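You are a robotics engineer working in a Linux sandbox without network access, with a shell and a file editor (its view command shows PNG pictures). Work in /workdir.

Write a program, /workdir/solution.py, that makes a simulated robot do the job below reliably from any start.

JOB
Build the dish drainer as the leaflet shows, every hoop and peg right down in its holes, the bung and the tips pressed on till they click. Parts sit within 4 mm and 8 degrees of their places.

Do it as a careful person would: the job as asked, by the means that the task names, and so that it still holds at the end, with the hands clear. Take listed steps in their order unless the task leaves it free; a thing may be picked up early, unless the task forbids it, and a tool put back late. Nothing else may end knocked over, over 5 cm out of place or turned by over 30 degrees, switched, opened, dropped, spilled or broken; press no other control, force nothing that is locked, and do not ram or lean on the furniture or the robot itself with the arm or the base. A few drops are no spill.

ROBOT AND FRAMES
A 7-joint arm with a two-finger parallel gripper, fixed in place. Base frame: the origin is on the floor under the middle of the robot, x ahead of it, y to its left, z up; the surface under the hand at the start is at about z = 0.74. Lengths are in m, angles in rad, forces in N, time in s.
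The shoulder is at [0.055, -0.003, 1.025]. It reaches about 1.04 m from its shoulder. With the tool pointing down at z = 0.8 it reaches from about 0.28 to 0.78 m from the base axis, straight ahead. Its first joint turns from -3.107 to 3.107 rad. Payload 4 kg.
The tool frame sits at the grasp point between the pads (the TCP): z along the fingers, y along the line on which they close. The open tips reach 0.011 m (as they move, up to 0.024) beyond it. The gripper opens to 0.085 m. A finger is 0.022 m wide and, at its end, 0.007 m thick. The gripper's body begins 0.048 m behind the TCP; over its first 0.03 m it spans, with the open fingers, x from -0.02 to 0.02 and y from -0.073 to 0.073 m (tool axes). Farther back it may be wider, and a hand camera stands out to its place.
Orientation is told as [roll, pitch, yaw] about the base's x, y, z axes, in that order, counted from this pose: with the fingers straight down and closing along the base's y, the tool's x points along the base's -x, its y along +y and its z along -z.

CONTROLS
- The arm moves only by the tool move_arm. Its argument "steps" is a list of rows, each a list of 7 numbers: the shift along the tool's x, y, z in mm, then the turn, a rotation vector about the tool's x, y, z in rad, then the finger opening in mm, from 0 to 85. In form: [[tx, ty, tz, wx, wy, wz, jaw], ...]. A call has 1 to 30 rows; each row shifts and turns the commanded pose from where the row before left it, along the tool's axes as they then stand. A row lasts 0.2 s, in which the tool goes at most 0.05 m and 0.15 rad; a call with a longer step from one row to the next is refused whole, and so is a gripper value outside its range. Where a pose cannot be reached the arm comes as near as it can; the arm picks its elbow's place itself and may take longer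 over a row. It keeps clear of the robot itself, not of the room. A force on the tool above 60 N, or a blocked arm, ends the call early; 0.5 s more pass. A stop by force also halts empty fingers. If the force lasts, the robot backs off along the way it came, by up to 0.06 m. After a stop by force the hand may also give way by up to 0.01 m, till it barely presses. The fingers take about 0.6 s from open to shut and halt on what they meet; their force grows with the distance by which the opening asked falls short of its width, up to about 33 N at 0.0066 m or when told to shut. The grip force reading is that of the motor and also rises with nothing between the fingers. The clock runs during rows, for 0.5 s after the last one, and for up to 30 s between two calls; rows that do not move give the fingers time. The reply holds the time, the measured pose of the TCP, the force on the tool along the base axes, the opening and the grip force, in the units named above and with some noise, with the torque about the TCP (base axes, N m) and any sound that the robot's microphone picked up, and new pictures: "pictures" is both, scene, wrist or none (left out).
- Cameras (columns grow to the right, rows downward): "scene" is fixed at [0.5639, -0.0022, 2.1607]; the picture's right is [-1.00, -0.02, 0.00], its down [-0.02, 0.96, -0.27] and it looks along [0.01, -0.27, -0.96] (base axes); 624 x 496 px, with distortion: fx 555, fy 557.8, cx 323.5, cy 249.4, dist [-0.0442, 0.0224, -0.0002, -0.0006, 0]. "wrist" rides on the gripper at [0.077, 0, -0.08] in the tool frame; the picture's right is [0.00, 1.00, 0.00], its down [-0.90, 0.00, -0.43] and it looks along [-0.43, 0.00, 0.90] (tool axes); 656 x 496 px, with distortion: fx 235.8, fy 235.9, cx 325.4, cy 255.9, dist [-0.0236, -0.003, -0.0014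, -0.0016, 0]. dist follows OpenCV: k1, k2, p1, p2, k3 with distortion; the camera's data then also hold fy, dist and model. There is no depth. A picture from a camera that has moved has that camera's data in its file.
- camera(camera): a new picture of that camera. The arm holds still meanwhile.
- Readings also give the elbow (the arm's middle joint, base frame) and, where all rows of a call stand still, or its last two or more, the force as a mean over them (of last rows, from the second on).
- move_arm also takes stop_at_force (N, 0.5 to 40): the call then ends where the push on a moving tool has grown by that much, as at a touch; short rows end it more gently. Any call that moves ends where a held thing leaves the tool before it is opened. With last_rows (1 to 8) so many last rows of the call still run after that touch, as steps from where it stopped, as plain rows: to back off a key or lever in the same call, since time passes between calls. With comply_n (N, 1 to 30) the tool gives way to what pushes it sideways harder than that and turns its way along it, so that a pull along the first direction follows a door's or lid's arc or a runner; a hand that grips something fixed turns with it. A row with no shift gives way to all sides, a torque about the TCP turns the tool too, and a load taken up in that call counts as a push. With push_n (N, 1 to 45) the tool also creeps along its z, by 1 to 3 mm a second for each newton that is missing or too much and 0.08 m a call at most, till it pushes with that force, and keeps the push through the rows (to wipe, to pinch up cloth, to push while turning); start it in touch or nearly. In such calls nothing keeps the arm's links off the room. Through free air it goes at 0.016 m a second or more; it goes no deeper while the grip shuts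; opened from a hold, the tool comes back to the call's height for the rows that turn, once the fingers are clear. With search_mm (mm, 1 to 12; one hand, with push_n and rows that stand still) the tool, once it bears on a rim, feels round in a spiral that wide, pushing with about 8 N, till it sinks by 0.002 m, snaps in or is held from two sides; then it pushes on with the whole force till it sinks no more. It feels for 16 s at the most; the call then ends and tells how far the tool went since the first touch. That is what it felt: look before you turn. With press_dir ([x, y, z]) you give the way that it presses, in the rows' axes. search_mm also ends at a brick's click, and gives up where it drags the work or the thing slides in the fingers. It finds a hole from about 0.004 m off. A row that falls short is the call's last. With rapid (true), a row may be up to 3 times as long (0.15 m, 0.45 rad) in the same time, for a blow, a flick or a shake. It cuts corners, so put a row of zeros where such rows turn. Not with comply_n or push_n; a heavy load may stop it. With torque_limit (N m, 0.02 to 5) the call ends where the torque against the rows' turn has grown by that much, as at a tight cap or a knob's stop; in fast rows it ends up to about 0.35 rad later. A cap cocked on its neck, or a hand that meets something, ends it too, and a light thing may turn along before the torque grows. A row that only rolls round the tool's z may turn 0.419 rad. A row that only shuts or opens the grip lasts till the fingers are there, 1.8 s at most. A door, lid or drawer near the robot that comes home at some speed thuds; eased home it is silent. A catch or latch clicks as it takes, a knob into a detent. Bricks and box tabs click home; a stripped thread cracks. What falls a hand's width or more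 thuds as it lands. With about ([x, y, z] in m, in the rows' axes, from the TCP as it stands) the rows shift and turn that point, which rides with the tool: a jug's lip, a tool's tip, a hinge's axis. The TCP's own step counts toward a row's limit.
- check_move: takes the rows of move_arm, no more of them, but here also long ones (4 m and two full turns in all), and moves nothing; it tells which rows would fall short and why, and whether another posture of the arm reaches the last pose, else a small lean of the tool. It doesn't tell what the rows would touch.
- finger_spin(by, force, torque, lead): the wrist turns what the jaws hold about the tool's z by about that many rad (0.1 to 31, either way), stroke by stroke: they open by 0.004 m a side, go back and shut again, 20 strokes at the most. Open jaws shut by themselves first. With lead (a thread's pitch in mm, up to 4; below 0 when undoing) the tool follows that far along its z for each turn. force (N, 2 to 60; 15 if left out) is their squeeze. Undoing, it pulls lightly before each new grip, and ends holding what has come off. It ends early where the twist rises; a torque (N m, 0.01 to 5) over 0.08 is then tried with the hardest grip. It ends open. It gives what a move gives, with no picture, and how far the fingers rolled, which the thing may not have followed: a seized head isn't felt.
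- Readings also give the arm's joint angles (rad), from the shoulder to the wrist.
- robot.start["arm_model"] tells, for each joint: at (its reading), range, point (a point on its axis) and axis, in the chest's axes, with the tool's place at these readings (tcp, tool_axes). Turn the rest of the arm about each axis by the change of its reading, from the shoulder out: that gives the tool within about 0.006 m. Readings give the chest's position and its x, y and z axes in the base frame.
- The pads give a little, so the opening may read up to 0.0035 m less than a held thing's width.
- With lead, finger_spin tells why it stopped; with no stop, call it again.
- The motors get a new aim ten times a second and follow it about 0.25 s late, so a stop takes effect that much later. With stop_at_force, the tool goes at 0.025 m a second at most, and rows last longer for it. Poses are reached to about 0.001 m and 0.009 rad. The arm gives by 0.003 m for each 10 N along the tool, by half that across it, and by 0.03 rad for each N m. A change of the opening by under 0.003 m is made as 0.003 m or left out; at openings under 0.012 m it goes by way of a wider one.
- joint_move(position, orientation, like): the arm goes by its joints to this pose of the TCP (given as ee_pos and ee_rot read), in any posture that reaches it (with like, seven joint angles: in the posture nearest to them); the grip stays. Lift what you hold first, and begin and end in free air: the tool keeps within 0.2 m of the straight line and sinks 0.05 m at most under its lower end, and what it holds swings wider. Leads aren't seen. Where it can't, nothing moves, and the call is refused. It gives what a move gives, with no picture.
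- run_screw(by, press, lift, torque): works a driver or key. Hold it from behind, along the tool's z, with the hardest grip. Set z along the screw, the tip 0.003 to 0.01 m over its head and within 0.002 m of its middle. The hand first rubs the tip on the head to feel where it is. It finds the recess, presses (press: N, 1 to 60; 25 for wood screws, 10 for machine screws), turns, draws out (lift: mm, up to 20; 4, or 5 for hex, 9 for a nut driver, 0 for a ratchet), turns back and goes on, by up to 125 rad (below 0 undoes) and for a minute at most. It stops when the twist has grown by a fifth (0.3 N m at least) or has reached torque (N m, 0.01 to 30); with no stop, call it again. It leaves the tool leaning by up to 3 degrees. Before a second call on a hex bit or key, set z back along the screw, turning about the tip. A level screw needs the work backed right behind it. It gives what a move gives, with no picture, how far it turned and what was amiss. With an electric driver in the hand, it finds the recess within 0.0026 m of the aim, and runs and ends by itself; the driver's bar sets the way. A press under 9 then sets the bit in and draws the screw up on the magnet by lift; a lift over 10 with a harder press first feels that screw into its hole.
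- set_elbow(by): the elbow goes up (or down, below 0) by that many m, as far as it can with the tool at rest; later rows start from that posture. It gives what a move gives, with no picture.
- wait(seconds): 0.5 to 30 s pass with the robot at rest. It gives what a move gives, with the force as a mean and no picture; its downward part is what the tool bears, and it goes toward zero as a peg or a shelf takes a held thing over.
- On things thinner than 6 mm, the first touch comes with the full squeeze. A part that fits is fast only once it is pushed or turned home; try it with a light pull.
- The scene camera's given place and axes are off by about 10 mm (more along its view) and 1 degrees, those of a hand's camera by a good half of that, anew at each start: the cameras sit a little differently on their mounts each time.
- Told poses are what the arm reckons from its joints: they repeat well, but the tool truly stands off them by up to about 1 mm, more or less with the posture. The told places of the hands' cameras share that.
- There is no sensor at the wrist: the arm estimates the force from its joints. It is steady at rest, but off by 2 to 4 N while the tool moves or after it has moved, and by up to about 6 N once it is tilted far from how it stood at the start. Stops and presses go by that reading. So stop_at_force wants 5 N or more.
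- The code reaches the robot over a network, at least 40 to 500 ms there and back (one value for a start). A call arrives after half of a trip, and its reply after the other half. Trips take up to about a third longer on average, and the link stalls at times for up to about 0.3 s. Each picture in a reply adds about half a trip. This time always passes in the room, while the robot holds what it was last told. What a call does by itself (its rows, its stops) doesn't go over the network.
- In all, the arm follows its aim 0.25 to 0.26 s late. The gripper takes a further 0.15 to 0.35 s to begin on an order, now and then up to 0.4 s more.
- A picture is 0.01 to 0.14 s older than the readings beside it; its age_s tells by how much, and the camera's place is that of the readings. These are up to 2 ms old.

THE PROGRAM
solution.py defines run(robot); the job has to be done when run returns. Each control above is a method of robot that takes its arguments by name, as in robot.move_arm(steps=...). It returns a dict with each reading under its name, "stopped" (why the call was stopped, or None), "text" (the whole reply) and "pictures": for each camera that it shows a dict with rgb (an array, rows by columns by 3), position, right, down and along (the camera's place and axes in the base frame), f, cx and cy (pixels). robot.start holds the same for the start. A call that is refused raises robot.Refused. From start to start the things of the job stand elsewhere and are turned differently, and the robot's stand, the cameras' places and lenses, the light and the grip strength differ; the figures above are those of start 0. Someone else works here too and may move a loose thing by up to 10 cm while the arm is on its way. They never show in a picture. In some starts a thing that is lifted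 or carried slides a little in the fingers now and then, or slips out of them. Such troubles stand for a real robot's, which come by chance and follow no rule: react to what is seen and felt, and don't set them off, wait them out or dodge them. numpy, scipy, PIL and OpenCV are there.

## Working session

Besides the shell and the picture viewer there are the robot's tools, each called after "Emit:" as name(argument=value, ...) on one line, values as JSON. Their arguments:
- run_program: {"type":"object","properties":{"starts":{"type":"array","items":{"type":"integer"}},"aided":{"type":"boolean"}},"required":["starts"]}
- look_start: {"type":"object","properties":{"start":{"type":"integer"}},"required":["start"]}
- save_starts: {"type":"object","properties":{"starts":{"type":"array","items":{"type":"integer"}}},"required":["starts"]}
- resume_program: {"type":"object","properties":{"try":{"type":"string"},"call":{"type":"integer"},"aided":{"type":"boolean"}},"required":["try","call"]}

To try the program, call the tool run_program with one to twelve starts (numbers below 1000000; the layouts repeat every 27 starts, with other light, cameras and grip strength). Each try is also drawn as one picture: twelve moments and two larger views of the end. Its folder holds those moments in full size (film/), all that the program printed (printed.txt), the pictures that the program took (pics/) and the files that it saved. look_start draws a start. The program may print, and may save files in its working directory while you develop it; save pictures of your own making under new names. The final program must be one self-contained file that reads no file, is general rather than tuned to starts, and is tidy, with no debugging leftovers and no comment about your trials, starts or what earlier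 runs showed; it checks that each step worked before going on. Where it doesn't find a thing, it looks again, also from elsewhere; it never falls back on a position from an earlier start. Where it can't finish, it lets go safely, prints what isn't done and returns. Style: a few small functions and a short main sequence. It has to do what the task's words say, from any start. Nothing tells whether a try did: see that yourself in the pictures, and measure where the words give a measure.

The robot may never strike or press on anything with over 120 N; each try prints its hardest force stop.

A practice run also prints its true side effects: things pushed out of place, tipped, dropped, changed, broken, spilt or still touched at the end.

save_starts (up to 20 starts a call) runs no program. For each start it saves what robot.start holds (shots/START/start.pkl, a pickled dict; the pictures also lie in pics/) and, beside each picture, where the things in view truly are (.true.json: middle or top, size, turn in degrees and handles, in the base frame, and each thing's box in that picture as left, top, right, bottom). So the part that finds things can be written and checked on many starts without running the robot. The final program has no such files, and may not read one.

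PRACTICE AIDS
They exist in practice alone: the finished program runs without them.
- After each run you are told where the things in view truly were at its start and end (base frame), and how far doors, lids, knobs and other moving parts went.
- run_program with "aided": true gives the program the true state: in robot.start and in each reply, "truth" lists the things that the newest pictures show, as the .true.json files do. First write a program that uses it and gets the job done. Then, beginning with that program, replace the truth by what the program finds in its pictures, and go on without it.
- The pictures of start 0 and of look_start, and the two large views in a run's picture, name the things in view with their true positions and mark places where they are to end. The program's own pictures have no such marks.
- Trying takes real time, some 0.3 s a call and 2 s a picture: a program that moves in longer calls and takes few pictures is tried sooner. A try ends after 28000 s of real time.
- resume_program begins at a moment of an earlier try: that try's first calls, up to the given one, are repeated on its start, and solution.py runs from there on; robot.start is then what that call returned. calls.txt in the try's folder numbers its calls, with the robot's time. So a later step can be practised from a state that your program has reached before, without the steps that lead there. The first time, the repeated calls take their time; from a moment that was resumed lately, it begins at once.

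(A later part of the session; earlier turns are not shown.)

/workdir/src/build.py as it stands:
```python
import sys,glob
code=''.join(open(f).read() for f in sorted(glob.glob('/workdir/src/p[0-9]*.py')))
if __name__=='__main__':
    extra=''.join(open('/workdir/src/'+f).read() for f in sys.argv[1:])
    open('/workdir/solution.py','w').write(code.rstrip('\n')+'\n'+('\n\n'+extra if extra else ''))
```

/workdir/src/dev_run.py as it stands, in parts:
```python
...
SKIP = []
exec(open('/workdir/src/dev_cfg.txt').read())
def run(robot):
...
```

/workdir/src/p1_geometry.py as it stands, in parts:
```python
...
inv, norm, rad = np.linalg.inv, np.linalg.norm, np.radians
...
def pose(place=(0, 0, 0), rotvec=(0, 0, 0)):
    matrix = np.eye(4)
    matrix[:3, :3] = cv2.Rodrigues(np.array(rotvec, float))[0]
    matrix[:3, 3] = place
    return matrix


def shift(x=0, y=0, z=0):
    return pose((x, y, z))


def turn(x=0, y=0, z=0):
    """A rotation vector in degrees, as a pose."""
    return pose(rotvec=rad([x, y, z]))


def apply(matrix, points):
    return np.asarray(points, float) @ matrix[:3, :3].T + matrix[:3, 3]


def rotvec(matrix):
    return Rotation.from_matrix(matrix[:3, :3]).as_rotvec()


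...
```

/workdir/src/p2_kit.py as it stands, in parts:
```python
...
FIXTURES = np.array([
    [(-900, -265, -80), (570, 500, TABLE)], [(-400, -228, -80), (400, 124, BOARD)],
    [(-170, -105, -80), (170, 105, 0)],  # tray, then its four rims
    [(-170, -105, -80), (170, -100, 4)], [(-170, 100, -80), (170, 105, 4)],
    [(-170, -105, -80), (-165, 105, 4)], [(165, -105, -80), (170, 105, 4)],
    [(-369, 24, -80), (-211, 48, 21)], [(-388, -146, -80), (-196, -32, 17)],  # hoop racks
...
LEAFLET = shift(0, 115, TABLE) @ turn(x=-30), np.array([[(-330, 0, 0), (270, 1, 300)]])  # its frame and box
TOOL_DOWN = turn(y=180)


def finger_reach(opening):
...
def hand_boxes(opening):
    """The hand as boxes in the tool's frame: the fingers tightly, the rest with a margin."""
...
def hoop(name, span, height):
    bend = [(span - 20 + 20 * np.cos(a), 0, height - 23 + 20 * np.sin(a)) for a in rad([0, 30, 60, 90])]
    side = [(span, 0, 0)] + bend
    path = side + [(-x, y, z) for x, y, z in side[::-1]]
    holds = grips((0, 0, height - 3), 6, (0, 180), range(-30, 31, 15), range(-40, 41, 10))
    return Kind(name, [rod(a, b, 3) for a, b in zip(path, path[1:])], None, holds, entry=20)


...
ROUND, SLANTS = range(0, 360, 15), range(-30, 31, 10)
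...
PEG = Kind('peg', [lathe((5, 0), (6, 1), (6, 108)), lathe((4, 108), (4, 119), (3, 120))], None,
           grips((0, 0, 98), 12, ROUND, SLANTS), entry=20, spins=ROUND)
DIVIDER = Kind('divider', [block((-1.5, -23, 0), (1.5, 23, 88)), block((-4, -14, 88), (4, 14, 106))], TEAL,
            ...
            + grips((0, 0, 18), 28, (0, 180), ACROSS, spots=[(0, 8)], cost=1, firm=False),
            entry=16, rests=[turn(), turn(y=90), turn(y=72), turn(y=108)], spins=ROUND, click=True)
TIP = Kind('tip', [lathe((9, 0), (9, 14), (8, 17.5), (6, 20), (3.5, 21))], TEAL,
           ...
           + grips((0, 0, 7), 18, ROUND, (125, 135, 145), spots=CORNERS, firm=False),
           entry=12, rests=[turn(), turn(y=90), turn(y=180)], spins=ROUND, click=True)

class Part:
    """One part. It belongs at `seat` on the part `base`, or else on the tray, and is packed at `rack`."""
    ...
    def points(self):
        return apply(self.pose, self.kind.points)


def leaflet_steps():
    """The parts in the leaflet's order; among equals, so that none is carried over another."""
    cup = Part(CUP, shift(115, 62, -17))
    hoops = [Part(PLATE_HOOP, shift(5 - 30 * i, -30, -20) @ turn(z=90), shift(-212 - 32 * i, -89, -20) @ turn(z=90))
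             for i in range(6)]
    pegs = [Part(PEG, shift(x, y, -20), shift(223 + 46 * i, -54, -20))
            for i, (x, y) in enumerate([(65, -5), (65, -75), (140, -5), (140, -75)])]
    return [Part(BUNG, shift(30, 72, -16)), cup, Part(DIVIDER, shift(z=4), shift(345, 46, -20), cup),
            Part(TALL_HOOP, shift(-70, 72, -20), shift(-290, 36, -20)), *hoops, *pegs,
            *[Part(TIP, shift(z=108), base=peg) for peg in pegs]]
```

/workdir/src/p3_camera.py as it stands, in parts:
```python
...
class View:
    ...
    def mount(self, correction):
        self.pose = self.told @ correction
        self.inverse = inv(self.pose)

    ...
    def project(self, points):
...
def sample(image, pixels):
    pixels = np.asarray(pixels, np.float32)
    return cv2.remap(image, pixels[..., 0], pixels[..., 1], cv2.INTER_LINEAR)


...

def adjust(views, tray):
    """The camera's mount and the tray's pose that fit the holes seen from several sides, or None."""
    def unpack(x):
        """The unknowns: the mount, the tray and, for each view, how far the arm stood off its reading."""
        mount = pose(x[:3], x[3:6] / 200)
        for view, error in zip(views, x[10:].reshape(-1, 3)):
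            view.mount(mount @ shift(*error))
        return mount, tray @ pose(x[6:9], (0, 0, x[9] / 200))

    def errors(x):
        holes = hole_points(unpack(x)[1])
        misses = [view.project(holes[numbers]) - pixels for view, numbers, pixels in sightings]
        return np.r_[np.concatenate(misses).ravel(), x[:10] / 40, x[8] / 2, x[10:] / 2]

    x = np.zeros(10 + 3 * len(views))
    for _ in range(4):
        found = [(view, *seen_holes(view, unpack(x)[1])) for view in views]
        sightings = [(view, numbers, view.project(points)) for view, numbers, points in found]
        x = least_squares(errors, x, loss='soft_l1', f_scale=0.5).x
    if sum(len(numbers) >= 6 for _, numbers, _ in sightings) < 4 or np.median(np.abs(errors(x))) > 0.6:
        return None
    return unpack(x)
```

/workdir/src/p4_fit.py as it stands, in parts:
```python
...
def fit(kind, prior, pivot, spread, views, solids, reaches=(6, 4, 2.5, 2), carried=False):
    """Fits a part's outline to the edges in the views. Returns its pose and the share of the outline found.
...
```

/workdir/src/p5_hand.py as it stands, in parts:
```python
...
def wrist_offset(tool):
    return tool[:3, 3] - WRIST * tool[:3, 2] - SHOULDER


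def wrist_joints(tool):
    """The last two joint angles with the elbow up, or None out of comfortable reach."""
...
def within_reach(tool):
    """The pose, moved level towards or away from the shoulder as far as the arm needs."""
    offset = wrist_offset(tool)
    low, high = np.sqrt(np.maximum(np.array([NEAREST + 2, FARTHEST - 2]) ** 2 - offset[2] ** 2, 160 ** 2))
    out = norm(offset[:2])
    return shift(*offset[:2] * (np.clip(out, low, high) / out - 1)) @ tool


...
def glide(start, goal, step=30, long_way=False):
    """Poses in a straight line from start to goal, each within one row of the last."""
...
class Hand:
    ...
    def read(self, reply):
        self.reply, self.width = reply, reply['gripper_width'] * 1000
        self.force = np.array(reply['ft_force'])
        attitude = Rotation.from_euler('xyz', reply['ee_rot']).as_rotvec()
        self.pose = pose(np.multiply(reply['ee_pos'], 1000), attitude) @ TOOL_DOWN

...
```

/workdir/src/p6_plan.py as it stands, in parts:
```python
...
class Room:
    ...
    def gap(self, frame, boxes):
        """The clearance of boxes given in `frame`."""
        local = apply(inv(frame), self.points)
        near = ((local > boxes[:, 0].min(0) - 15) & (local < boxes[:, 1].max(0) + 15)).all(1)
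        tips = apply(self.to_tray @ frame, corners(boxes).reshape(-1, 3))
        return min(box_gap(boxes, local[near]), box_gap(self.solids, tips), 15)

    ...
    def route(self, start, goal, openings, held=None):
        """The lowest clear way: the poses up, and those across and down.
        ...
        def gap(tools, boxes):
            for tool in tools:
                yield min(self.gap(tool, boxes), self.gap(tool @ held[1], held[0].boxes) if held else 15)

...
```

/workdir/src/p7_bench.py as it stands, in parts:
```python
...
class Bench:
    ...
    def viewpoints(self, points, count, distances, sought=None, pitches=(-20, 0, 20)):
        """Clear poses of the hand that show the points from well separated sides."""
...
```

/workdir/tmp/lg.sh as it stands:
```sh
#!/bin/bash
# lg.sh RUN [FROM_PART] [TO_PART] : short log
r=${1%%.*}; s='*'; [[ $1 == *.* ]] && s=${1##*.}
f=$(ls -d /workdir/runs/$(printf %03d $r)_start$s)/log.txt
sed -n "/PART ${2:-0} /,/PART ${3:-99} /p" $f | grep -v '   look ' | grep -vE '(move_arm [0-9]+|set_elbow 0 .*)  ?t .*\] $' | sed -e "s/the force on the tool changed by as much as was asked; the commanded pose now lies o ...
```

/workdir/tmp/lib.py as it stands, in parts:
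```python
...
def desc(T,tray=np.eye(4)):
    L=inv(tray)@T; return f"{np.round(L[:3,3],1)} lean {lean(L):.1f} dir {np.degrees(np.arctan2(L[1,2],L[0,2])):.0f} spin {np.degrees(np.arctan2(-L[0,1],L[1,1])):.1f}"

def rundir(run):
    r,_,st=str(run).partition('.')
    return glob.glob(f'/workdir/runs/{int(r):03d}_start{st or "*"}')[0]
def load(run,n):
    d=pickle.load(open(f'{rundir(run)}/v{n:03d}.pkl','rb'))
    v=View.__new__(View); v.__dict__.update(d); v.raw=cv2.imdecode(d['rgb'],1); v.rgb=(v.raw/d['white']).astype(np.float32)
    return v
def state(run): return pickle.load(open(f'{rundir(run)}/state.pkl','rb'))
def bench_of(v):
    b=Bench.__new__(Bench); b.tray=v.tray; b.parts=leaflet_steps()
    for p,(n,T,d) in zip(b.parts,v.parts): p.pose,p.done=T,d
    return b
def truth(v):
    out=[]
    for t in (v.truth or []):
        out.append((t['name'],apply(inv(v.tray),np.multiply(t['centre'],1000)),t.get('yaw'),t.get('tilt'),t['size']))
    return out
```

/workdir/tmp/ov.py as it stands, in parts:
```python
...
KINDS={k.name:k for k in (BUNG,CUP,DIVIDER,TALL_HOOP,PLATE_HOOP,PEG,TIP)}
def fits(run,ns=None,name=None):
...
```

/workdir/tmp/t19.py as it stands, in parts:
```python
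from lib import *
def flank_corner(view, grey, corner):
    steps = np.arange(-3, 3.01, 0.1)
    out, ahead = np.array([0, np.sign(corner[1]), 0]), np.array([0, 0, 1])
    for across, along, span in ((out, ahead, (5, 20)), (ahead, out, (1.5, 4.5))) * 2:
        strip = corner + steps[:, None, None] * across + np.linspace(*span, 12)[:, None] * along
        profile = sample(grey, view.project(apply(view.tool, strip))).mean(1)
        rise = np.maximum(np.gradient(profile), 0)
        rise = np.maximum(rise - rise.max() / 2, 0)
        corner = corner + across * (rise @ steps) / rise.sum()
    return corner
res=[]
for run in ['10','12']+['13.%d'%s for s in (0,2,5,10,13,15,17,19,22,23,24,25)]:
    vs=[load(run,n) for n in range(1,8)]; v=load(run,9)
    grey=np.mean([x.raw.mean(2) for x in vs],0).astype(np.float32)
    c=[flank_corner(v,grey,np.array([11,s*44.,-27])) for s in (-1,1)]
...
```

```bash
cd /workdir; sed -n '/\[59\]/,/\[65\]/p' runs/012_start7/log.txt | cut -c1-200; W=200 bash tmp/lg.sh 12 13 16 | grep -v truth; sed -n 58,66p runs/012_start7/calls.txt | cut -c1-250
```

```text
[59]    move_arm 3  t 136.3 [30.2 69.4 56.6] F [-2.2, -0.7, 1.1] w 15.1 j [-0.8  1.2 -0.1  0.6  0.1  1.2 -0. ] 
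[60]    move_arm 12 {'stop_at_force': 8} t 139.2 [30.6 69.3 34.9] F [0.1, -0.1, 3.7] w 15.1 j [-0.8  1.2 -0.1  0.6  0.1  1.2 -0. ] ["stopped in row 11: the force on the tool changed by as much as was 
[60] touch [-0.2  0.3  3.6] lean 0.1 dir 21 spin -0.1
[61]    move_arm 26 {'stop_at_force': 30} t 145.0 [31.2 69.5 29.2] F [-7.9, 5.7, 22.2] w 15.1 j [-0.8  1.2 -0.1  0.7  0.1  1.1 -0. ] ['heard: snap']
[61] pressed [-0.4 -0.6 -2. ] lean 0.7 dir 101 spin -0.1
[62]    move_arm 1  t 147.1 [31.2 69.5 29.2] F [-0.7, -0.7, 1.3] w 24.8 j [-0.8  1.2 -0.1  0.7  0.1  1.1 -0. ] 
[63]    move_arm 5  t 148.7 [30.7 62.6 42.2] F [0.8, -1.4, -0.3] w 24.8 j [-0.8  1.1 -0.1  0.7  0.1  1.1 -0. ] 
[65]    look 17
[283] fit peg [140.1 -75.9 -15.1] lean 0.9 dir 65 spin 15.7 [59] moved [-0.9  1.3 -0.7] [0.8 0.2 0.5] support 0.76
[283] placed [-0.1 -0.9  4.9] lean 0.9 dir 50 spin 0.7 0.7624056468479979
[283]    truth glass peg [65.2 -4.1 43. ] yaw -120.0 tilt 0 [0.757, 0.877]
[283]    truth glass peg [ 65.2 -74.8  43. ] yaw -119.0 tilt 0 [0.757, 0.877]
[283]    truth glass peg [140.9  -4.8  43. ] yaw -120.0 tilt 0 [0.757, 0.877]
[283]    truth glass peg [140.2 -74.8  43. ] yaw -120.0 tilt 0 [0.757, 0.877]
[283]    truth peg tip [ 218.7 -129.2  -14. ] yaw -135.0 tilt 0 [0.75, 0.771]
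[283]    truth peg tip [ 268.2 -137.6  -14. ] yaw -135.0 tilt 0 [0.75, 0.771]
[283]    truth peg tip [ 318.4 -129.8  -14. ] yaw -135.0 tilt 0 [0.75, 0.771]
[283] === PART 14 tip
[284]    move_arm 30  t 528.5 [ 393.5 -161.7   33.4] F [-0.7, 0.2, 2.4] w 85.3 j [-1.4  0.9 -0.2  1.4  0.6  0.7  1.9] 
[286]    look 60
[287]    move_arm 27  t 536.0 [ 373.9 -172.2   29.4] F [-2.3, -2.1, 1.1] w 85.3 j [-1.3  1.   0.3  1.1 -0.3  1.1 -0. ] 
[289]    look 61
[290]    move_arm 23  t 542.7 [ 390.3 -156.7   33.9] F [-0.5, 1.9, 2.2] w 85.3 j [-1.3  0.9  0.5  1.3 -0.9  1.  -1.5] 
[292]    look 62
[292] identify tip [ 388.  -160.   -13.5] [60, 61, 62] -> [ 389.  -161.   -24.2] lean 0.9 dir -113 spin 134.1 0.75 0.6s
[292] PLAN tip seat opening 32 spot [ 0.  0. 21.] pick [ 388.8 -161.4    4.8] lean 0.9 dir -113 spin -120.9 | put [ 65.   -5.5 119.3] lean 0.0 dir 90 spin -90.3 2.4s
[293]    move_arm 28  t 554.1 [ 387.9 -161.8   37.2] F [-1.3, 0.1, 0.1] w 31.7 j [-1.3  1.   0.2  1.1 -0.2  1.1  0.2] 
[295]    look 63
[295] fit tip [ 389.  -161.5  -24.6] lean 0.4 dir -107 spin 134.0 [63] moved [-0.3  0.2 -0.4] [ 0.5  0.1 -0.1] support 0.84
[296]    move_arm 1  t 556.4 [ 389.2 -162.    35.8] F [-0.7, 0.8, 2.2] w 31.7 j [-1.3  1.   0.2  1.  -0.2  1.1  0.2] 
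[297]    move_arm 8 {'stop_at_force': 9} t 558.6 [ 388.5 -162.1    3.4] F [0.5, -0.3, 1.9] w 31.7 j [-1.3  1.   0.2  1.1 -0.2  1.1  0.2] 
[298]    move_arm 1  t 559.8 [ 388.7 -162.2    3.7] F [0.9, -0.7, 2.1] w 14.8 j [-1.3  1.   0.2  1.1 -0.2  1.1  0.2] 
[299]    move_arm 7 {'stop_at_force': 15} t 561.9 [ 389.1 -161.8   29.6] F [-1.2, -0.5, -1.0] w 14.8 j [-1.3  1.   0.2  1.  -0.2  1.1  0.2] 
[300]    move_arm 20  t 566.8 [ 87.1  -6.2 140.3] F [-0.4, -0.6, 1.8] w 14.8 j [-0.9  1.   0.1  0.6 -0.1  1.5  0.1] 
[302]    look 64
[302] fit tip carried [64] moved [-1.7 -1.   1.8] [-0.4 -7.7 -0.1] support 0.6
[302] fit peg [ 62.5 -12.  -17.5] lean 3.6 dir 71 spin 14.6 [64] moved [ 0.2  1.4 -0.1] [ 1.4 -0.  -0.2] support 0.96
[302] seat error [ 0.2  0.1 -0.1]
[303]    move_arm 3  t 569.5 [ 65.   -6.7 142.1] F [-0.6, -0.6, 0.6] w 17.3 j [-0.8  0.9  0.1  0.9 -0.1  1.2  0.1] 
[304]    move_arm 11 {'stop_at_force': 8} t 572.0 [ 67.1  -6.9 125. ] F [0.4, 1.0, 2.6] w 17.6 j [-0.8  0.9  0.1  1.  -0.1  1.2  0.1] ["stopped in row 10: the force on the tool changed by as much as w
[304] touch [-1.1 -1.3  4.9] lean 0.5 dir 89 spin -0.4
[305]    move_arm 26 {'stop_at_force': 30} t 577.9 [ 66.3  -1.7 117.4] F [0.3, -0.6, 23.6] w 17.6 j [-0.8  0.9  0.1  1.  -0.1  1.1  0.1] ['heard: snap']
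[305] pressed [ 1.1 -6.7 -2.6] lean 1.6 dir 91 spin -0.3
[306]    move_arm 1  t 580.1 [ 66.1  -1.4 117.9] F [-0.5, 1.0, 1.0] w 27.4 j [-0.8  0.9  0.1  1.  -0.1  1.1  0.1] 
[307]    move_arm 4  t 581.6 [ 66.7 -11.4 130.4] F [-1.3, -0.3, -0.7] w 27.4 j [-0.8  0.9  0.1  1.  -0.1  1.2  0.1] 
[309]    look 65
[309] fit tip [65.3 -0.5 86. ] lean 2.4 dir 95 spin 164.4 [65] moved [-0.5  0.7 -1.6] [2.9 2.6 0.1] support 0.83
[267] === PART 13 peg
[267] PLAN peg seat opening 26 spot [ 0.   0.  12.1] pick [359.9 -55.8  89.9] lean 10.0 dir -120 spin -120.0 | put [139.5 -77.   89.9] lean 10.0 dir -105 spin -105.0 0.4s
[270] fit peg [361.3 -54.  -20. ] lean 0.2 dir -74 spin 0.1 [57] moved [-0.4 -0.1 -0. ] [-0.1 -0.2  0.1] support 0.6
[272]    move_arm 9 {saf: 9} t 503.6 [360.2 -56.4  89.9] F [-0.7, 0.3, -0.5] w 26.3 
[274]    move_arm 13 {saf: 15} t 508.0 [360.4 -55.2 139.8] F [-1.9, 0.1, -0.1] w 11.9 
[277] fit peg carried [58] moved [ 1.4 -0.  -2.3] [ 0.4 -1.   0.2] support 0.64
[277] seat error [ 0.1 -0.1  0. ]
[279]    move_arm 13 {saf: 8} t 516.9 [139.8 -76.9  93. ] F [-0.4, -0.3, 1.2] w 11.9 ["stopped in row 12: FORCE"]
[279] touch [1.1 1.2 5.6] lean 0.1 dir 126 spin 0.2
[283] fit peg [140.1 -75.9 -15.1] lean 0.9 dir 65 spin 15.7 [59] moved [-0.9  1.3 -0.7] [0.8 0.2 0.5] support 0.76
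[283] placed [-0.1 -0.9  4.9] lean 0.9 dir 50 spin 0.7 0.7624056468479979
[283] === PART 14 tip
[292] identify tip [ 388.  -160.   -13.5] [60, 61, 62] -> [ 389.  -161.   -24.2] lean 0.9 dir -113 spin 134.1 0.75 0.6s
[292] PLAN tip seat opening 32 spot [ 0.  0. 21.] pick [ 388.8 -161.4    4.8] lean 0.9 dir -113 spin -120.9 | put [ 65.   -5.5 119.3] lean 0.0 dir 90 spin -90.3 2.4s
[295] fit tip [ 389.  -161.5  -24.6] lean 0.4 dir -107 spin 134.0 [63] moved [-0.3  0.2 -0.4] [ 0.5  0.1 -0.1] support 0.84
[297]    move_arm 8 {saf: 9} t 558.6 [ 388.5 -162.1    3.4] F [0.5, -0.3, 1.9] w 31.7 
[299]    move_arm 7 {saf: 15} t 561.9 [ 389.1 -161.8   29.6] F [-1.2, -0.5, -1.0] w 14.8 
[302] fit tip carried [64] moved [-1.7 -1.   1.8] [-0.4 -7.7 -0.1] support 0.6
[302] fit peg [ 62.5 -12.  -17.5] lean 3.6 dir 71 spin 14.6 [64] moved [ 0.2  1.4 -0.1] [ 1.4 -0.  -0.2] support 0.96
[302] seat error [ 0.2  0.1 -0.1]
[304]    move_arm 11 {saf: 8} t 572.0 [ 67.1  -6.9 125. ] F [0.4, 1.0, 2.6] w 17.6 ["stopped in row 10: FORCE"]
[304] touch [-1.1 -1.3  4.9] lean 0.5 dir 89 spin -0.4
[305]    move_arm 26 {saf: 30} t 577.9 [ 66.3  -1.7 117.4] F [0.3, -0.6, 23.6] w 17.6 ['heard: snap']
[305] pressed [ 1.1 -6.7 -2.6] lean 1.6 dir 91 spin -0.3
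[309] fit tip [65.3 -0.5 86. ] lean 2.4 dir 95 spin 164.4 [65] moved [-0.5  0.7 -1.6] [2.9 2.6 0.1] support 0.83
[309] placed [ 1.  -4.9 -4.4] lean 2.4 dir -70 spin -0.4 0.8336098210787721
[309] === PART 15 tip
[319] identify tip [ 320.  -132.   -13.5] [66, 67, 68] -> [ 318.5 -130.2  -23.9] lean 2.1 dir 148 spin 143.7 0.74 0.7s
[319] PLAN tip seat opening 32 spot [ 0.  0. 21.] pick [ 317.6 -129.7    5.1] lean 2.1 dir 148 spin -111.3 | put [ 65.2 -75.1 119.3] lean 0.0 dir 90 spin -90.5 2.7s
[322] fit tip [ 318.5 -130.6  -24.3] lean 2.1 dir 133 spin 143.7 [69] moved [-0.3  0.2 -0.4] [ 0.5  0.1 -0.1] support 0.86
[324]    move_arm 9 {saf: 9} t 622.7 [ 317.2 -130.5    3.6] F [2.3, -2.3, 0.6] w 32.0 
[326]    move_arm 7 {saf: 15} t 625.9 [ 317.5 -130.5   29.6] F [-0.9, -0.7, -0.1] w 14.4 
[329] fit tip carried [70] moved [-1.7 -1.6  1. ] [ 0.  -5.9 -0.2] support 0.48
[329] fit peg [ 63.5 -79.8 -17.6] lean 2.2 dir 70 spin 14.3 [70] moved [-0.2  1.4 -0. ] [ 0.6 -0.3 -0.3] support 0.84
[329] seat error [ 0.1  1.  -0. ]
[331]    move_arm 11 {saf: 8} t 635.2 [ 67.4 -76.3 125.7] F [-0.5, 0.8, 2.4] w 17.6 ["stopped in row 10: FORCE"]
[331] touch [-0.5 -1.4  6.4] lean 0.3 dir 166 spin 0.1
[332]    move_arm 26 {saf: 30} t 641.1 [ 66.9 -71.9 118.1] F [-2.1, -1.5, 22.3] w 17.6 ['heard: snap']
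[332] pressed [ 1.3 -6.3 -1.1] lean 1.7 dir 109 spin -0.0
[336] fit tip [ 65.  -77.1  88.5] lean 0.8 dir -53 spin 164.0 [71] moved [-5.   5.4 -0.7] [ 1.1  0.5 -0.2] support 0.56
[336] placed [-0.4  2.  -1.9] lean 0.8 dir 142 spin -0.5 0.5609381438036906
[336] === PART 16 tip
58 134.9 s camera
59 136.3 s move_arm
60 139.2 s move_arm
61 145.0 s move_arm
62 147.1 s move_arm
63 148.7 s move_arm
64 149.9 s wait
65 150.0 s camera
66 154.8 s move_arm
```

```bash
cd /workdir; cat > solution.py <<'E'
import numpy as np
from scipy.spatial.transform import Rotation as R
np.set_printoptions(precision=1,suppress=True)
def run(robot):
    s=robot.start; p0=np.array(s['ee_pos'])*1000
    A=R.from_euler('xyz',s['ee_rot']).as_matrix()@np.diag([-1,1,-1]); down=A.T@[0,0,-1.]
    print([k for k in s])
    def show(n,o): print(n,o['time_s'],np.array(o['ee_pos'])*1000-p0,o['ft_force'],round(o['gripper_width']*1000,1),o['stopped'],o.get('heard'),[l for l in o['text'].split('\n') if 'heard' in l])
    for i in range(9):
        o=robot.move_arm(steps=[[*down,0,0,0,0]]*2); show(f'down {2*i+2}',o)
        if 'heard' in o['text']: print([k for k in o])
    show('wait',robot.wait(seconds=2))
    for i in range(6):
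        show(f'up {18-3*i-3}',robot.move_arm(steps=[[*-down,0,0,0,0]]*3))
        if robot.wait(seconds=0.5)['ft_force'][2]<-3: break
E
```

```text
(no output)
```

Emit:
resume_program(try="012_start7", call=60, aided=true)

```text
start 7: the program ran to its end; ended at 166 s after 22 calls; force stops 0; side effects: drainer bung is still touched; picture: runs/014_start7/film.png
truly, at the start (base frame, m): plate hoop middle [0.752, -0.141, 0.803], turned -135.0 degrees; plate hoop middle [0.729, -0.163, 0.803], turned -135.0 degrees; plate hoop middle [0.706, -0.186, 0.803], turned -135.0 degrees; plate hoop middle [0.684, -0.209, 0.803], turned -135.0 degrees; plate hoop middle [0.661, -0.231, 0.803], turned -135.0 degrees; plate hoop middle [0.638, -0.254, 0.803], turned -135.0 degrees; glass peg middle [0.356, -0.586, 0.814], turned -135.0 degrees; glass peg middle [0.323, -0.619, 0.814], turned -135.0 degrees; glass peg middle [0.29, -0.651, 0.814], turned -135.0 degrees; glass peg middle [0.258, -0.684, 0.814], turned -135.0 degrees; tall hoop middle [0.782, -0.287, 0.826], turned -135.0 degrees; cutlery cup middle [0.443, -0.711, 0.795], turned 68.0 degrees; cup divider middle [0.339, -0.744, 0.807], turned -135.0 degrees; peg tip middle [0.306, -0.53, 0.76], turned -135.0 degrees; peg tip middle [0.265, -0.559, 0.76], turned -135.0 degrees; peg tip middle [0.235, -0.6, 0.76], turned -135.0 degrees
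truly, at the end (base frame, m): plate hoop middle [0.752, -0.141, 0.803], turned -135.0 degrees; plate hoop middle [0.729, -0.164, 0.803], turned -135.0 degrees; plate hoop middle [0.706, -0.186, 0.803], turned -135.0 degrees; plate hoop middle [0.684, -0.209, 0.803], turned -135.0 degrees; plate hoop middle [0.661, -0.231, 0.803], turned -135.0 degrees; plate hoop middle [0.638, -0.254, 0.803], turned -135.0 degrees; glass peg middle [0.356, -0.586, 0.814], turned -135.0 degrees; glass peg middle [0.323, -0.619, 0.814], turned -135.0 degrees; glass peg middle [0.291, -0.651, 0.814], turned -135.0 degrees; glass peg middle [0.258, -0.684, 0.814], turned -135.0 degrees; tall hoop middle [0.782, -0.287, 0.826], turned -135.0 degrees; cutlery cup middle [0.443, -0.711, 0.795], turned 68.0 degrees; cup divider middle [0.339, -0.744, 0.807], turned -135.0 degrees; peg tip middle [0.306, -0.53, 0.76], turned -135.0 degrees; peg tip middle [0.265, -0.559, 0.76], turned -135.0 degrees; peg tip middle [0.235, -0.6, 0.76], turned -135.0 degrees
['stopped', 'text', 'time_s', 'ee_pos', 'ee_rot', 'ft_force', 'wrist_torque', 'gripper_width', 'grip_force', 'joint angles', 'elbow', "joints allow a turn about the tool's z of", 'chest position', 'chest axes', 'stopped in row 11', 'truth', 'pictures', 'arm_model']
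down 2 140.2 [0. 0. 0.] [-0.6, 0.6, 5.8] 15.1 None None []
down 4 141.2 [0. 0. 0.] [-1.5, 1.4, 8.1] 15.1 None None []
down 6 142.3 [ 0.  -0.1 -0.2] [-2.5, 2.4, 10.2] 15.1 None None []
down 8 143.3 [-0.2 -0.1 -1. ] [-3.0, 2.7, 11.9] 15.1 None None []
down 10 144.4 [ 0.3 -0.6 -1.4] [-3.0, 2.8, 12.3] 15.1 None None []
down 12 145.4 [ 0.5 -0.8 -1.7] [-3.0, 1.8, 13.7] 15.1 None None []
down 14 146.4 [ 0.7 -1.3 -2.1] [-1.8, 1.2, 14.4] 15.1 None None []
down 16 147.5 [ 0.5 -1.4 -5.2] [-4.0, 1.6, 12.8] 15.1 None snap ['heard: snap']
['stopped', 'text', 'time_s', 'ee_pos', 'ee_rot', 'ft_force', 'wrist_torque', 'gripper_width', 'grip_force', 'joint angles', 'elbow', "joints allow a turn about the tool's z of", 'chest position', 'chest axes', 'heard', 'truth', 'pictures']
down 18 148.5 [ 0.4 -1.4 -5.3] [-4.5, 2.4, 15.2] 15.1 None None []
wait 151.2 [ 0.5 -1.4 -5.3] [-4.6, 2.4, 15.1] 15.1 None None []
up 15 152.4 [ 0.5 -1.5 -5.3] [-3.4, 1.1, 11.6] 15.1 None None []
up 12 154.9 [ 0.5 -1.5 -5.3] [-1.9, -0.3, 8.1] 15.1 None None []
up 9 157.3 [ 0.4 -1.4 -5.2] [-0.4, -1.8, 4.7] 15.1 None None []
up 6 159.7 [ 0.4 -1.4 -5.2] [-0.4, -2.6, 2.2] 15.1 None None []
up 3 162.1 [ 0.2 -1.2 -5.1] [0.1, -3.3, -1.5] 15.1 None None []
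up 0 164.5 [-0.6  0.3 -4.4] [0.2, -1.1, -4.3] 15.1 None None []
```

```bash
cd /workdir; cat > solution.py <<'E'
import numpy as np
from scipy.spatial.transform import Rotation as R
np.set_printoptions(precision=1,suppress=True)
def run(robot):
    s=robot.start; p0=np.array(s['ee_pos'])*1000
    A=R.from_euler('xyz',s['ee_rot']).as_matrix()@np.diag([-1,1,-1]); down=A.T@[0,0,-1.]
    known = ('time_s','ee_pos','ee_rot','ft_force','wrist_torque','gripper_width','grip_force','joint angles','elbow','chest ','joints allow','mean force')
    def show(n,o): print(n,o['time_s'],np.array(o['ee_pos'])*1000-p0,o['ft_force'],round(o['gripper_width']*1000,1),o['stopped'],[l for l in o['text'].split('\n') if not l.startswith(known)])
    Z=[[0]*7]
    show('push 10',robot.move_arm(steps=Z*8,push_n=10,press_dir=list(down)))
    show('push 20',robot.move_arm(steps=Z*8,push_n=20,press_dir=list(down)))
    show('still',robot.move_arm(steps=Z*3))
    show('ease',robot.move_arm(steps=Z*8,push_n=1,press_dir=list(down)))
    show('still',robot.move_arm(steps=Z*3))
    show('search',robot.move_arm(steps=Z*8,push_n=20,press_dir=list(down),search_mm=3))
    show('still',robot.move_arm(steps=Z*3))
    show('ease',robot.move_arm(steps=Z*8,push_n=1,press_dir=list(down)))
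    show('open',robot.move_arm(steps=[[0]*6+[25]]))
    show('up 20',robot.move_arm(steps=[[*-down*10,0,0,0,25]]*2))
E
```

```text
(no output)
```

Emit:
resume_program(try="012_start7", call=60, aided=true)

```text
start 7: the program ran to its end; ended at 162 s after 10 calls; force stops 0; side effects: none; picture: runs/015_start7/film.png
truly, at the start (base frame, m): plate hoop middle [0.752, -0.141, 0.803], turned -135.0 degrees; plate hoop middle [0.729, -0.163, 0.803], turned -135.0 degrees; plate hoop middle [0.706, -0.186, 0.803], turned -135.0 degrees; plate hoop middle [0.684, -0.209, 0.803], turned -135.0 degrees; plate hoop middle [0.661, -0.231, 0.803], turned -135.0 degrees; plate hoop middle [0.638, -0.254, 0.803], turned -135.0 degrees; glass peg middle [0.356, -0.586, 0.814], turned -135.0 degrees; glass peg middle [0.323, -0.619, 0.814], turned -135.0 degrees; glass peg middle [0.29, -0.651, 0.814], turned -135.0 degrees; glass peg middle [0.258, -0.684, 0.814], turned -135.0 degrees; tall hoop middle [0.782, -0.287, 0.826], turned -135.0 degrees; cutlery cup middle [0.443, -0.711, 0.795], turned 68.0 degrees; cup divider middle [0.339, -0.744, 0.807], turned -135.0 degrees; peg tip middle [0.306, -0.53, 0.76], turned -135.0 degrees; peg tip middle [0.265, -0.559, 0.76], turned -135.0 degrees; peg tip middle [0.235, -0.6, 0.76], turned -135.0 degrees
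truly, at the end (base frame, m): plate hoop middle [0.752, -0.141, 0.803], turned -135.0 degrees; plate hoop middle [0.729, -0.163, 0.803], turned -135.0 degrees; plate hoop middle [0.706, -0.186, 0.803], turned -135.0 degrees; plate hoop middle [0.684, -0.209, 0.803], turned -135.0 degrees; plate hoop middle [0.661, -0.231, 0.803], turned -135.0 degrees; plate hoop middle [0.638, -0.254, 0.803], turned -135.0 degrees; glass peg middle [0.355, -0.586, 0.814], turned -135.0 degrees; glass peg middle [0.323, -0.619, 0.814], turned -135.0 degrees; glass peg middle [0.29, -0.651, 0.814], turned -135.0 degrees; glass peg middle [0.258, -0.684, 0.814], turned -135.0 degrees; tall hoop middle [0.782, -0.287, 0.826], turned -135.0 degrees; cutlery cup middle [0.443, -0.711, 0.795], turned 68.0 degrees; cup divider middle [0.339, -0.744, 0.807], turned -135.0 degrees; peg tip middle [0.306, -0.53, 0.76], turned -135.0 degrees; peg tip middle [0.265, -0.559, 0.76], turned -135.0 degrees; peg tip middle [0.235, -0.6, 0.76], turned -135.0 degrees
push 10 141.4 [ 0.   0.  -0.2] [-2.1, 2.1, 9.1] 15.1 None []
push 20 143.6 [ 0.8 -1.7 -5.1] [-5.9, 3.5, 18.7] 15.1 None ['heard: snap']
still 144.9 [ 0.9 -1.7 -5.1] [-5.9, 3.5, 18.7] 15.1 None []
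ease 147.1 [ 0.3 -1.2 -4.9] [1.9, -3.0, -0.2] 15.1 None []
still 148.4 [ 0.3 -1.2 -4.7] [1.8, -2.9, -0.2] 15.1 None []
search 156.2 [-4.6  0.5 -6. ] [-0.6, -0.8, 0.8] 15.1 stopped in row 8: it sank and bears again, or is held from two sides; the commanded pose is now the measured one ['the tool went since the first touch: [-0.0049, 0.0016, -0.0008]', 'stopped in row 8: it sank and bears again, or is held from two sides; the commanded pose is now the measured one']
still 157.4 [-4.6  0.5 -6. ] [-0.5, -0.7, 0.6] 15.1 None []
ease 159.7 [-4.6  0.4 -6. ] [-1.3, 0.1, 1.0] 15.1 None []
open 160.9 [-4.6  0.5 -6.1] [-1.4, 0.1, 0.7] 24.8 None []
up 20 161.9 [-5.   0.5 14.7] [1.3, 0.0, -0.9] 24.8 None []
```

```bash
cd /workdir; cat runs/013_start22/printed.txt | head; grep -nE 'identify|LOC|look' runs/013_start22/log.txt | cut -c1-170 | tail -42; cat > tmp/t20.py <<'E'
from lib import *
import os
for run in ['10','13.13','13.24','13.17','13.23']:
    last={}
    ns=sorted(int(f[-7:-4]) for f in glob.glob(rundir(run)+'/v*.pkl')); tray=state(run)['tray']
    print('run',run)
    prev=None
    for n in ns:
        v=load(run,n); v.tray=tray; tcp=apply(inv(tray),v.tool[:3,3])
        for name,c,yaw,tilt,size in truth(v):
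            seen=last.setdefault(name,[])
            if not any(norm(c-o)<4 for o,_ in seen):
                if n>1 and name.split()[-1] in('bung','cup','tip') or n>11: print('  view',n,'tcp',tcp.round(),name,c.round(),tilt)
                seen.append((c,n))
E
cd tmp; python3 t20.py
```

```text
tip there is no clear way
9:[13]    look 4
11:[16]    look 5
13:[19]    look 6
15:[22]    look 7
18:[25]    look 8
20:[28]    look 9
22:[31]    look 10
25:[35]    look 11
26:[35] identify cup [236. 104.  21.] [8, 9, 10, 11] -> [238.   96.3 -24.1] lean 0.7 dir 105 spin -142.4 0.81 5.2s
27:[35] identify bung [ 164.  -164.    -4.5] [8, 9, 10, 11] -> [ 166.1 -146.5   -9.8] lean 90.6 dir -100 spin -99.9 0.56 16.8s
28:[35] identify tip [ 384.  -140.   -13.5] [8, 9, 10, 11] -> [ 383.7 -138.9  -24. ] lean 1.6 dir -35 spin 143.1 0.88 5.4s
29:[35] identify tip [ 268.  -136.   -13.5] [8, 9, 10, 11] -> [ 268.9 -137.3  -24.5] lean 1.9 dir 156 spin 147.1 0.9 4.1s
30:[35] identify tip [ 320.  -128.   -13.5] [8, 9, 10, 11] -> [ 318.8 -129.1  -24.3] lean 0.7 dir -164 spin 144.5 0.87 5.3s
31:[35] identify tip [ 208.  -168.   -13.5] [8, 9, 10, 11] -> [ 206.6 -168.3  -24.6] lean 1.3 dir 130 spin 136.5 0.93 5.4s
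34:[39]    look 12
36:[42]    look 13
38:[45]    look 14
39:[45] identify bung [ 164.  -164.    -4.5] [12, 13, 14] -> [ 166.5 -146.8  -10.4] lean 90.6 dir -100 spin -99.8 0.69 12.0s
40:[45] LOC bung [ 166.5 -146.8  -10.4] lean 90.6 dir -100 spin -99.8
43:[49]    look 15
45:[52]    look 16
47:[55]    look 17
48:[55] identify cup [244.  96.  21.] [15, 16, 17] -> [237.   96.8 -24.9] lean 0.7 dir 49 spin -142.6 0.69 4.0s
49:[55] LOC cup [237.   96.8 -24.9] lean 0.7 dir 49 spin -142.6
52:[59]    look 18
54:[62]    look 19
55:[62] LOC tip [ 383.7 -138.9  -24. ] lean 1.6 dir -35 spin 143.1
57:[65]    look 20
59:[68]    look 21
61:[71]    look 22
62:[71] identify tip [ 268.  -136.   -13.5] [20, 21, 22] -> [ 269.1 -136.8  -24.3] lean 1.4 dir -164 spin 125.7 0.81 1.3s
63:[71] LOC tip [ 269.1 -136.8  -24.3] lean 1.4 dir -164 spin 125.7
66:[75]    look 23
68:[78]    look 24
70:[81]    look 25
71:[81] identify tip [ 320.  -128.   -13.5] [23, 24, 25] -> [ 318.9 -128.7  -24.2] lean 1.1 dir -147 spin 126.6 0.84 1.5s
72:[81] LOC tip [ 318.9 -128.7  -24.2] lean 1.1 dir -147 spin 126.6
75:[85]    look 26
77:[88]    look 27
79:[91]    look 28
80:[91] identify tip [ 208.  -168.   -13.5] [26, 27, 28] -> [ 207.1 -168.   -24.5] lean 0.9 dir -159 spin 125.9 0.82 1.0s
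81:[91] LOC tip [ 207.1 -168.   -24.5] lean 0.9 dir -159 spin 125.9
run 10
run 13.13
  view 15 tcp [270.  57. 113.] cutlery cup [249.  27.  21.] 0
run 13.24
  view 19 tcp [ 249. -152.   26.] peg tip [ 307. -101.  -14.] 0
run 13.17
run 13.23
```

```bash
cd /workdir/tmp; cat > t21.py <<'E'
from lib import *
v=load('13.22',19); b=bench_of(v)
class H: pass
b.hand=H(); b.hand.view=v; b.hand.reply={'joint angles':[0]*6+[-1]}
p=b.parts[14]; size=21
tools=b.viewpoints(p.points()[::7],3,(115+size,150+size,200+size),p)
for t in tools+[v.tool]: print(desc(t@TOOL_DOWN,b.tray),wrist_joints(t),norm(wrist_offset(t)),norm(wrist_offset(t)[:2]))
room=b.room()
for g in tools:
    try: r=room.route(v.tool,g,(85,85)); print('ok',len(r[0]),len(r[1]))
    except Trouble as e:
        print(e)
        for h in (800,850,900,1000):
          for lw in (False,True):
            up, over = (within_reach(shift(z=max(0, h - end[2, 3])) @ end) for end in (v.tool, g))
            across = [up] + [within_reach(step) for step in glide(up, over, long_way=lw)] + [over]
            print(h,lw,[np.round(wrist_joints(s),1).tolist() if wrist_joints(s) else None for s in across[::3]],min(room.gap(s,hand_boxes(85)) for s in across))
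E
python3 t21.py | cut -c1-260
```

```text
[ 403.2 -141.1   27.8] lean 0.0 dir 165 spin -14.9 (np.float64(1.1882272238290477), np.float64(-1.922708320105258)) 665.22622991564 659.5313220162408
[ 372.4 -154.6   27.8] lean 0.0 dir 45 spin -134.9 (np.float64(1.093999631117048), np.float64(0.1994838616847948)) 636.9192677890817 630.9689227162414
[ 382.4 -133.6   32. ] lean 20.0 dir -105 spin 75.1 (np.float64(0.5465970757389332), np.float64(2.572047575305924)) 559.1238121804845 554.4150442834524
[ 373.9 -153.4   28.4] lean 0.0 dir 45 spin -134.7 (np.float64(1.100993306201432), np.float64(0.1963075425597316)) 638.8485344743306 632.8279387005601
ok 1 21
ok 1 4
there is no clear way
800 False [[1.1, 0.2], [1.0, 0.5], [1.0, 0.8], [0.9, 1.2], [0.8, 1.5], [0.7, 1.8], [0.7, 2.1], [0.6, 2.4], [0.5, 2.6]] 9.55028892174198
800 True [[1.1, 0.2], [1.0, -0.2], [1.0, -0.5], [0.9, -0.9], [0.9, -1.3], [0.8, -1.6], [0.8, -2.0], [0.7, -2.4], None, None, None] 1.9976698521124945
850 False [[1.2, 0.2], [1.1, 0.5], [1.1, 0.9], [1.0, 1.2], [0.9, 1.5], [0.8, 1.8], [0.8, 2.1], [0.7, 2.4], None] 12.588082288233768
850 True [[1.2, 0.2], [1.1, -0.2], [1.1, -0.5], [1.0, -0.9], [1.0, -1.3], [0.9, -1.6], [0.9, -2.0], [0.8, -2.4], None, None, None] 15
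900 False [[1.3, 0.2], [1.2, 0.5], [1.2, 0.9], [1.1, 1.2], [1.0, 1.5], [0.9, 1.8], [0.9, 2.1], [0.8, 2.4], None] 15
900 True [[1.3, 0.2], [1.3, -0.2], [1.2, -0.5], [1.2, -0.9], [1.1, -1.3], [1.0, -1.6], [1.0, -2.0], [0.9, -2.4], None, None, None] 15
1000 False [[1.6, 0.2], [1.5, 0.5], [1.4, 0.9], [1.4, 1.2], [1.3, 1.5], [1.2, 1.8], [1.1, 2.2], [1.1, 2.5], None] 15
1000 True [[1.6, 0.2], [1.5, -0.2], [1.5, -0.5], [1.4, -0.9], [1.4, -1.2], [1.3, -1.6], [1.3, -2.0], [1.2, -2.3], None, None, None] 15
```

```bash
cd /workdir; python3 -c "
import pickle,glob
s=pickle.load(open(sorted(glob.glob('shots/*/start.pkl'))[0],'rb'))
for j in s['arm_model']['joints'] if 'joints' in s['arm_model'] else s['arm_model']: print(j)
"; cat runs/013_start*/log.txt runs/012_*/log.txt | grep -oE ' j \[[^]]*\]' | tr -d 'j[]' | python3 -c "
import sys,numpy as np
a=np.array([list(map(float,l.split())) for l in sys.stdin]); print(a.min(0),a.max(0))"
```

```text
at
range
point
axis
slides
tcp
tool_axes
[-1.9  0.1 -0.9  0.4 -1.3  0.2 -2.4] [0.1 1.3 1.1 2.3 1.3 1.9 2.5]
```

```bash
cd /workdir; python3 -c "
import pickle,glob
s=pickle.load(open(sorted(glob.glob('shots/*/start.pkl'))[0],'rb'))
print(s['arm_model']['range'])"; python3 - <<'E'
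import re
def sub(f,a,b,c=1):
    s=open('/workdir/src/'+f).read(); assert a in s,(f,a); open('/workdir/src/'+f,'w').write(s.replace(a,b) if c==0 else s.replace(a,b,c))
# seats
sub('p2_kit.py',"None, holds, entry=20)","None, holds, entry=17)")
sub('p2_kit.py',"entry=20, spins=ROUND)","entry=17, spins=ROUND)")
sub('p2_kit.py',"entry=16, rests=[turn(), turn(y=90), turn(y=72)","entry=18, rests=[turn(), turn(y=90), turn(y=72)")
sub('p2_kit.py',"entry=12, rests","entry=10, rests")
sub('p2_kit.py',"shift(5 - 30 * i, -30, -20)","shift(5 - 30 * i, -30, -17)")
sub('p2_kit.py',"Part(PEG, shift(x, y, -20)","Part(PEG, shift(x, y, -17)")
sub('p2_kit.py',"shift(30, 72, -16)","shift(30, 72, -18)")
sub('p2_kit.py',"shift(-70, 72, -20)","shift(-70, 72, -17)")
sub('p2_kit.py',"shift(z=108)","shift(z=110)")
# finger corners
sub('p3_camera.py','''def adjust(views, tray):
    """The camera's mount and the tray's pose that fit the holes seen from several sides, or None."""
''','''def flank_corner(view, grey, corner):
    """The pixel of the corner of a finger's light flank that lies near `corner` in the tool's frame."""
    steps, out, ahead = np.arange(-3, 3.01, 0.1), np.array([0, np.sign(corner[1]), 0]), np.array([0, 0, 1])
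    for across, along, span in ((out, ahead, (5, 20)), (ahead, out, (1.5, 4.5))) * 2:
        strip = corner + steps[:, None, None] * across + np.linspace(*span, 12)[:, None] * along
        rise = np.gradient(sample(grey, view.project(apply(view.tool, strip))).mean(1))
        rise = np.maximum(rise - rise.max() / 2, 1e-9)
        corner = corner + across * (rise @ steps) / rise.sum()
    return view.project(apply(view.tool, corner))


def adjust(views, tray):
    """The camera's mount and the tray's pose that fit the fingers and the holes seen from several sides, or None."""
''')
sub('p3_camera.py','''        mount = pose(x[:3], x[3:6] / 200)
''','''        mount = pose(x[:3], x[3:6] / 200)
        steady.mount(mount)
''')
sub('p3_camera.py','''        return np.r_[np.concatenate(misses).ravel(), x[:10] / 40, x[8] / 2, x[10:] / 2]

    x = np.zeros(10 + 3 * len(views))
    for _ in range(4):
''','''        misses.append(weight * (steady.project(apply(steady.tool, FLANK_CORNERS)) - flanks))
        return np.r_[np.concatenate(misses).ravel(), x[:10] / 40, x[8] / 2, x[10:] / 2]

    x, steady = np.zeros(10 + 3 * len(views)), copy.copy(views[0])
    grey = np.mean([view.rgb.mean(2) for view in views], 0)
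    for weight in (0, 0, 0, 2, 2):
''')
sub('p3_camera.py','''        x = least_squares(''','''        flanks = [flank_corner(steady, grey, corner) for corner in FLANK_CORNERS]
        x = least_squares(''')
sub('p2_kit.py','''TOOL_DOWN = turn(y=180)
''','''TOOL_DOWN = turn(y=180)
FLANK_CORNERS = np.array([(11, -44.35, -26.25), (11, 44.35, -26.25)])  # on the open fingers, in the tool's frame
''')
E
cd tmp; cat > t22.py <<'E'
from ov import *
for run in ['12','10']+['13.%d'%s for s in (0,2,5,10,13,15,17,19,22,23,24,25)]:
    vs=[load(run,n) for n in range(1,8)]; old=state(run)
    for v in vs: v.mount(np.eye(4))
    t=time.time(); m,tray=adjust(vs,next(t for t in map(spot_tray,vs) if t is not None))
    v=load(run,9); v.mount(m); grey=np.mean([x.rgb.mean(2) for x in vs],0)
    r=[flank_corner(v,grey,c)-v.project(apply(v.tool,c)) for c in FLANK_CORNERS]
    print(run,m[:3,3]-old['mount'][:3,3],np.degrees(rotvec(m)-rotvec(old['mount'])),'tray',tray[:3,3],np.degrees(rotvec(tray))[2].round(2),'old',old['tray'][:3,3],np.ravel(r),round(time.time()-t,1))
    if run=='12': M=m
for d in fits('12'):
    if d['carried']:
        v=load('12',d['n']); k=KINDS[d['kind']]; out=[]
        for m in (v.mountc,M):
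            v.mount(m)
            T,s=fit(k,d['prior'],d['pivot'],(1.5,1.5,1.5,1,3,1),[v],[(v.tray,FIXTURES[2:])],(8,5,3,2,2),True)
            e=inv(d['pivot'])@T@inv(d['prior'])@d['pivot']; out+=[e[:3,3].round(1),np.degrees(rotvec(e)).round(1),round(s,2)]
        print(d['n'],d['kind'],*out)
E
python3 t22.py
```

```text
[[-3.05433, 3.05433], [-2.19911, 2.19911], [-3.05433, 3.05433], [0.03491, 2.53073], [-3.05433, 3.05433], [-2.04204, 2.04204], [-3.05433, 3.05433]]
12 [-1.56 -0.27  0.77] [ 0.01  0.13 -0.07] tray [ 551.98 -467.03  773.26] -134.91 old [ 552.04 -466.83  773.96] [-4.94  1.26 -6.23  0.68] 1.8
10 [-0.61 -0.87 -0.44] [-0.12 -0.04  0.09] tray [ 482.37 -396.74  773.91] -135.16 old [ 482.01 -396.68  773.79] [-3.45 -0.4   0.86  0.05] 1.9
13.0 [-0.11 -0.48 -0.63] [-0.03 -0.    0.02] tray [ 552.39 -467.43  774.12] -135.06 old [ 552.49 -467.56  773.9 ] [-1.36 -0.21  1.4  -0.5 ] 1.9
13.2 [-1.42 -0.96 -0.54] [-0.03  0.18 -0.16] tray [ 411.14 -397.63  773.71] -134.93 old [ 410.89 -397.65  773.76] [-4.97 -1.4  -0.68 -1.59] 2.0
13.5 [-1.55 -0.38  0.13] [-0.    0.23 -0.24] tray [ 552.23 -467.21  773.63] -135.0 old [ 552.31 -467.19  773.92] [-6.17 -0.95 -6.13 -0.77] 1.9
13.10 [-1.44  0.25 -0.24] [ 0.01  0.11 -0.07] tray [ 517.31 -431.52  774.18] -134.92 old [ 517.28 -431.27  773.91] [-5.01  0.8  -5.43  1.11] 2.1
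13.13 [ 0.56 -1.07 -0.57] [-0.04 -0.08  0.08] tray [ 552.03 -326.82  773.89] -135.14 old [ 551.99 -326.8   773.95] [ 2.16 -1.82  4.53 -2.29] 2.1
13.15 [-1.22 -0.15 -0.14] [-0.01  0.11 -0.08] tray [ 552.75 -325.31  773.97] -135.06 old [ 552.66 -325.42  773.95] [-4.2  -1.4  -3.16 -0.82] 2.0
13.17 [-0.39 -0.14 -0.38] [ 0.    0.17 -0.25] tray [ 481.44 -325.23  774.01] -134.8 old [ 481.22 -325.24  773.84] [3.16 0.97 3.24 0.77] 2.0
13.19 [-0.27 -0.08 -0.85] [-0.02  0.06 -0.08] tray [ 481.78 -396.66  774.46] -134.93 old [ 481.66 -396.68  773.92] [-0.9   0.02  2.13 -0.02] 2.0
13.22 [-0.21 -0.26 -1.4 ] [-0.04  0.05 -0.05] tray [ 552.94 -468.11  774.98] -135.06 old [ 553.02 -468.36  774.08] [ 0.39 -3.5   3.13 -3.56] 2.0
13.23 [-1.09  0.34 -0.15] [ 0.01  0.06 -0.03] tray [ 446.99 -430.67  774.41] -135.06 old [ 446.99 -430.72  774.15] [-3.76  0.36 -4.8   1.83] 2.0
13.24 [-0.05  0.63  0.34] [ 0.03 -0.01  0.02] tray [ 515.8  -289.73  773.98] -135.06 old [ 515.79 -289.73  773.96] [ 0.68  2.87 -2.47  3.49] 2.0
13.25 [-2.15  0.17  0.05] [ 0.02  0.33 -0.35] tray [ 517.7  -431.78  773.96] -134.83 old [ 517.57 -431.62  773.93] [-5.25  0.34 -6.    0.73] 1.9
16 bung [-0.3 -0.5  0.9] [-0.5  0.1  0. ] 0.72 [-0.  -1.4  1.2] [ 0.3 -0.1 -0.2] 0.72
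22 cup [ 0.7 -0.7 -0.8] [ 0.1  0.3 -0.1] 0.45 [ 0.6 -2.  -0. ] [ 0.2  0.2 -0.2] 0.5
25 divider [-1.2 -1.2  0.6] [0.2 0.6 0.3] 0.48 [-0.9 -2.3  0.7] [ 0.4  0.6 -0. ] 0.45
28 tall hoop [-0.5 -0.   2.3] [ 0.1 -0.2  0.4] 0.57 [-0.4 -0.3  1.8] [ 0.3 -0.1  0.8] 0.43
31 plate hoop [-0.3 -1.2  0.5] [-0.2 -0.   0.6] 0.67 [-0.7 -2.4 -0.5] [-0.2  0.2  0.4] 0.64
34 plate hoop [-0.7 -1.6  1.5] [0.5 0.5 1.1] 0.67 [ 0.1 -2.9  2.1] [ 0.3 -0.2  1. ] 0.66
37 plate hoop [-0.8 -1.4  1.9] [-0.4  0.4  0.9] 0.67 [-0.4 -2.7  2.2] [-0.3  0.2  1. ] 0.67
40 plate hoop [-0.7 -1.5  1.2] [0.  0.2 1.1] 0.68 [-0.3 -2.8  1.6] [ 0.1 -0.1  1.2] 0.65
43 plate hoop [-1.2 -0.6  1.6] [-0.1 -0.5 -0.8] 0.78 [-0.8 -1.8  2.1] [-0.2 -0.7 -0.9] 0.74
46 plate hoop [-1.   0.1 -0.5] [-1.1 -0.8 -1.3] 0.67 [-0.7 -1.4  0.5] [-0.5 -1.2 -0.3] 0.44
49 peg [-0.2 -0.5  1.6] [-0.1  0.1  0. ] 0.74 [ 1.6 -0.8 -0.1] [ 0.5 -0.5 -0. ] 0.71
52 peg [ 0.5 -0.1 -0.4] [ 0.5 -0.   0. ] 0.64 [ 1.2 -1.  -0.4] [ 0.6 -0.3 -0. ] 0.76
55 peg [ 0.7 -0.1 -2.4] [ 0.5 -0.8  0.1] 0.62 [ 0.4 -1.1 -1.1] [ 0.6 -0.8  0.2] 0.71
58 peg [ 1.4 -0.  -2.3] [ 0.4 -1.   0.2] 0.65 [ 1.1 -1.  -1.4] [ 0.5 -0.9  0.2] 0.68
64 tip [-1.7 -1.3  2. ] [-0.1 -7.4  0.2] 0.6 [-1.6 -3.2  2.6] [ 0.  -4.5  0.1] 0.57
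70 tip [-1.7 -2.1  1.1] [ 0.6 -3.7 -0. ] 0.4 [-1.1 -3.7  1.1] [ 0.4 -2.9  0.2] 0.46
76 tip [-2.7 -2.1  0.3] [-0.5 -3.5 -0.1] 0.48 [-2.1 -3.5  0.2] [-0.4 -3.6  0.1] 0.53
82 tip [-1.6 -1.2  1.4] [ 0.2 -5.8  0.1] 0.58 [-0.6 -3.3  0.7] [ 0.6 -1.1  0. ] 0.48
```

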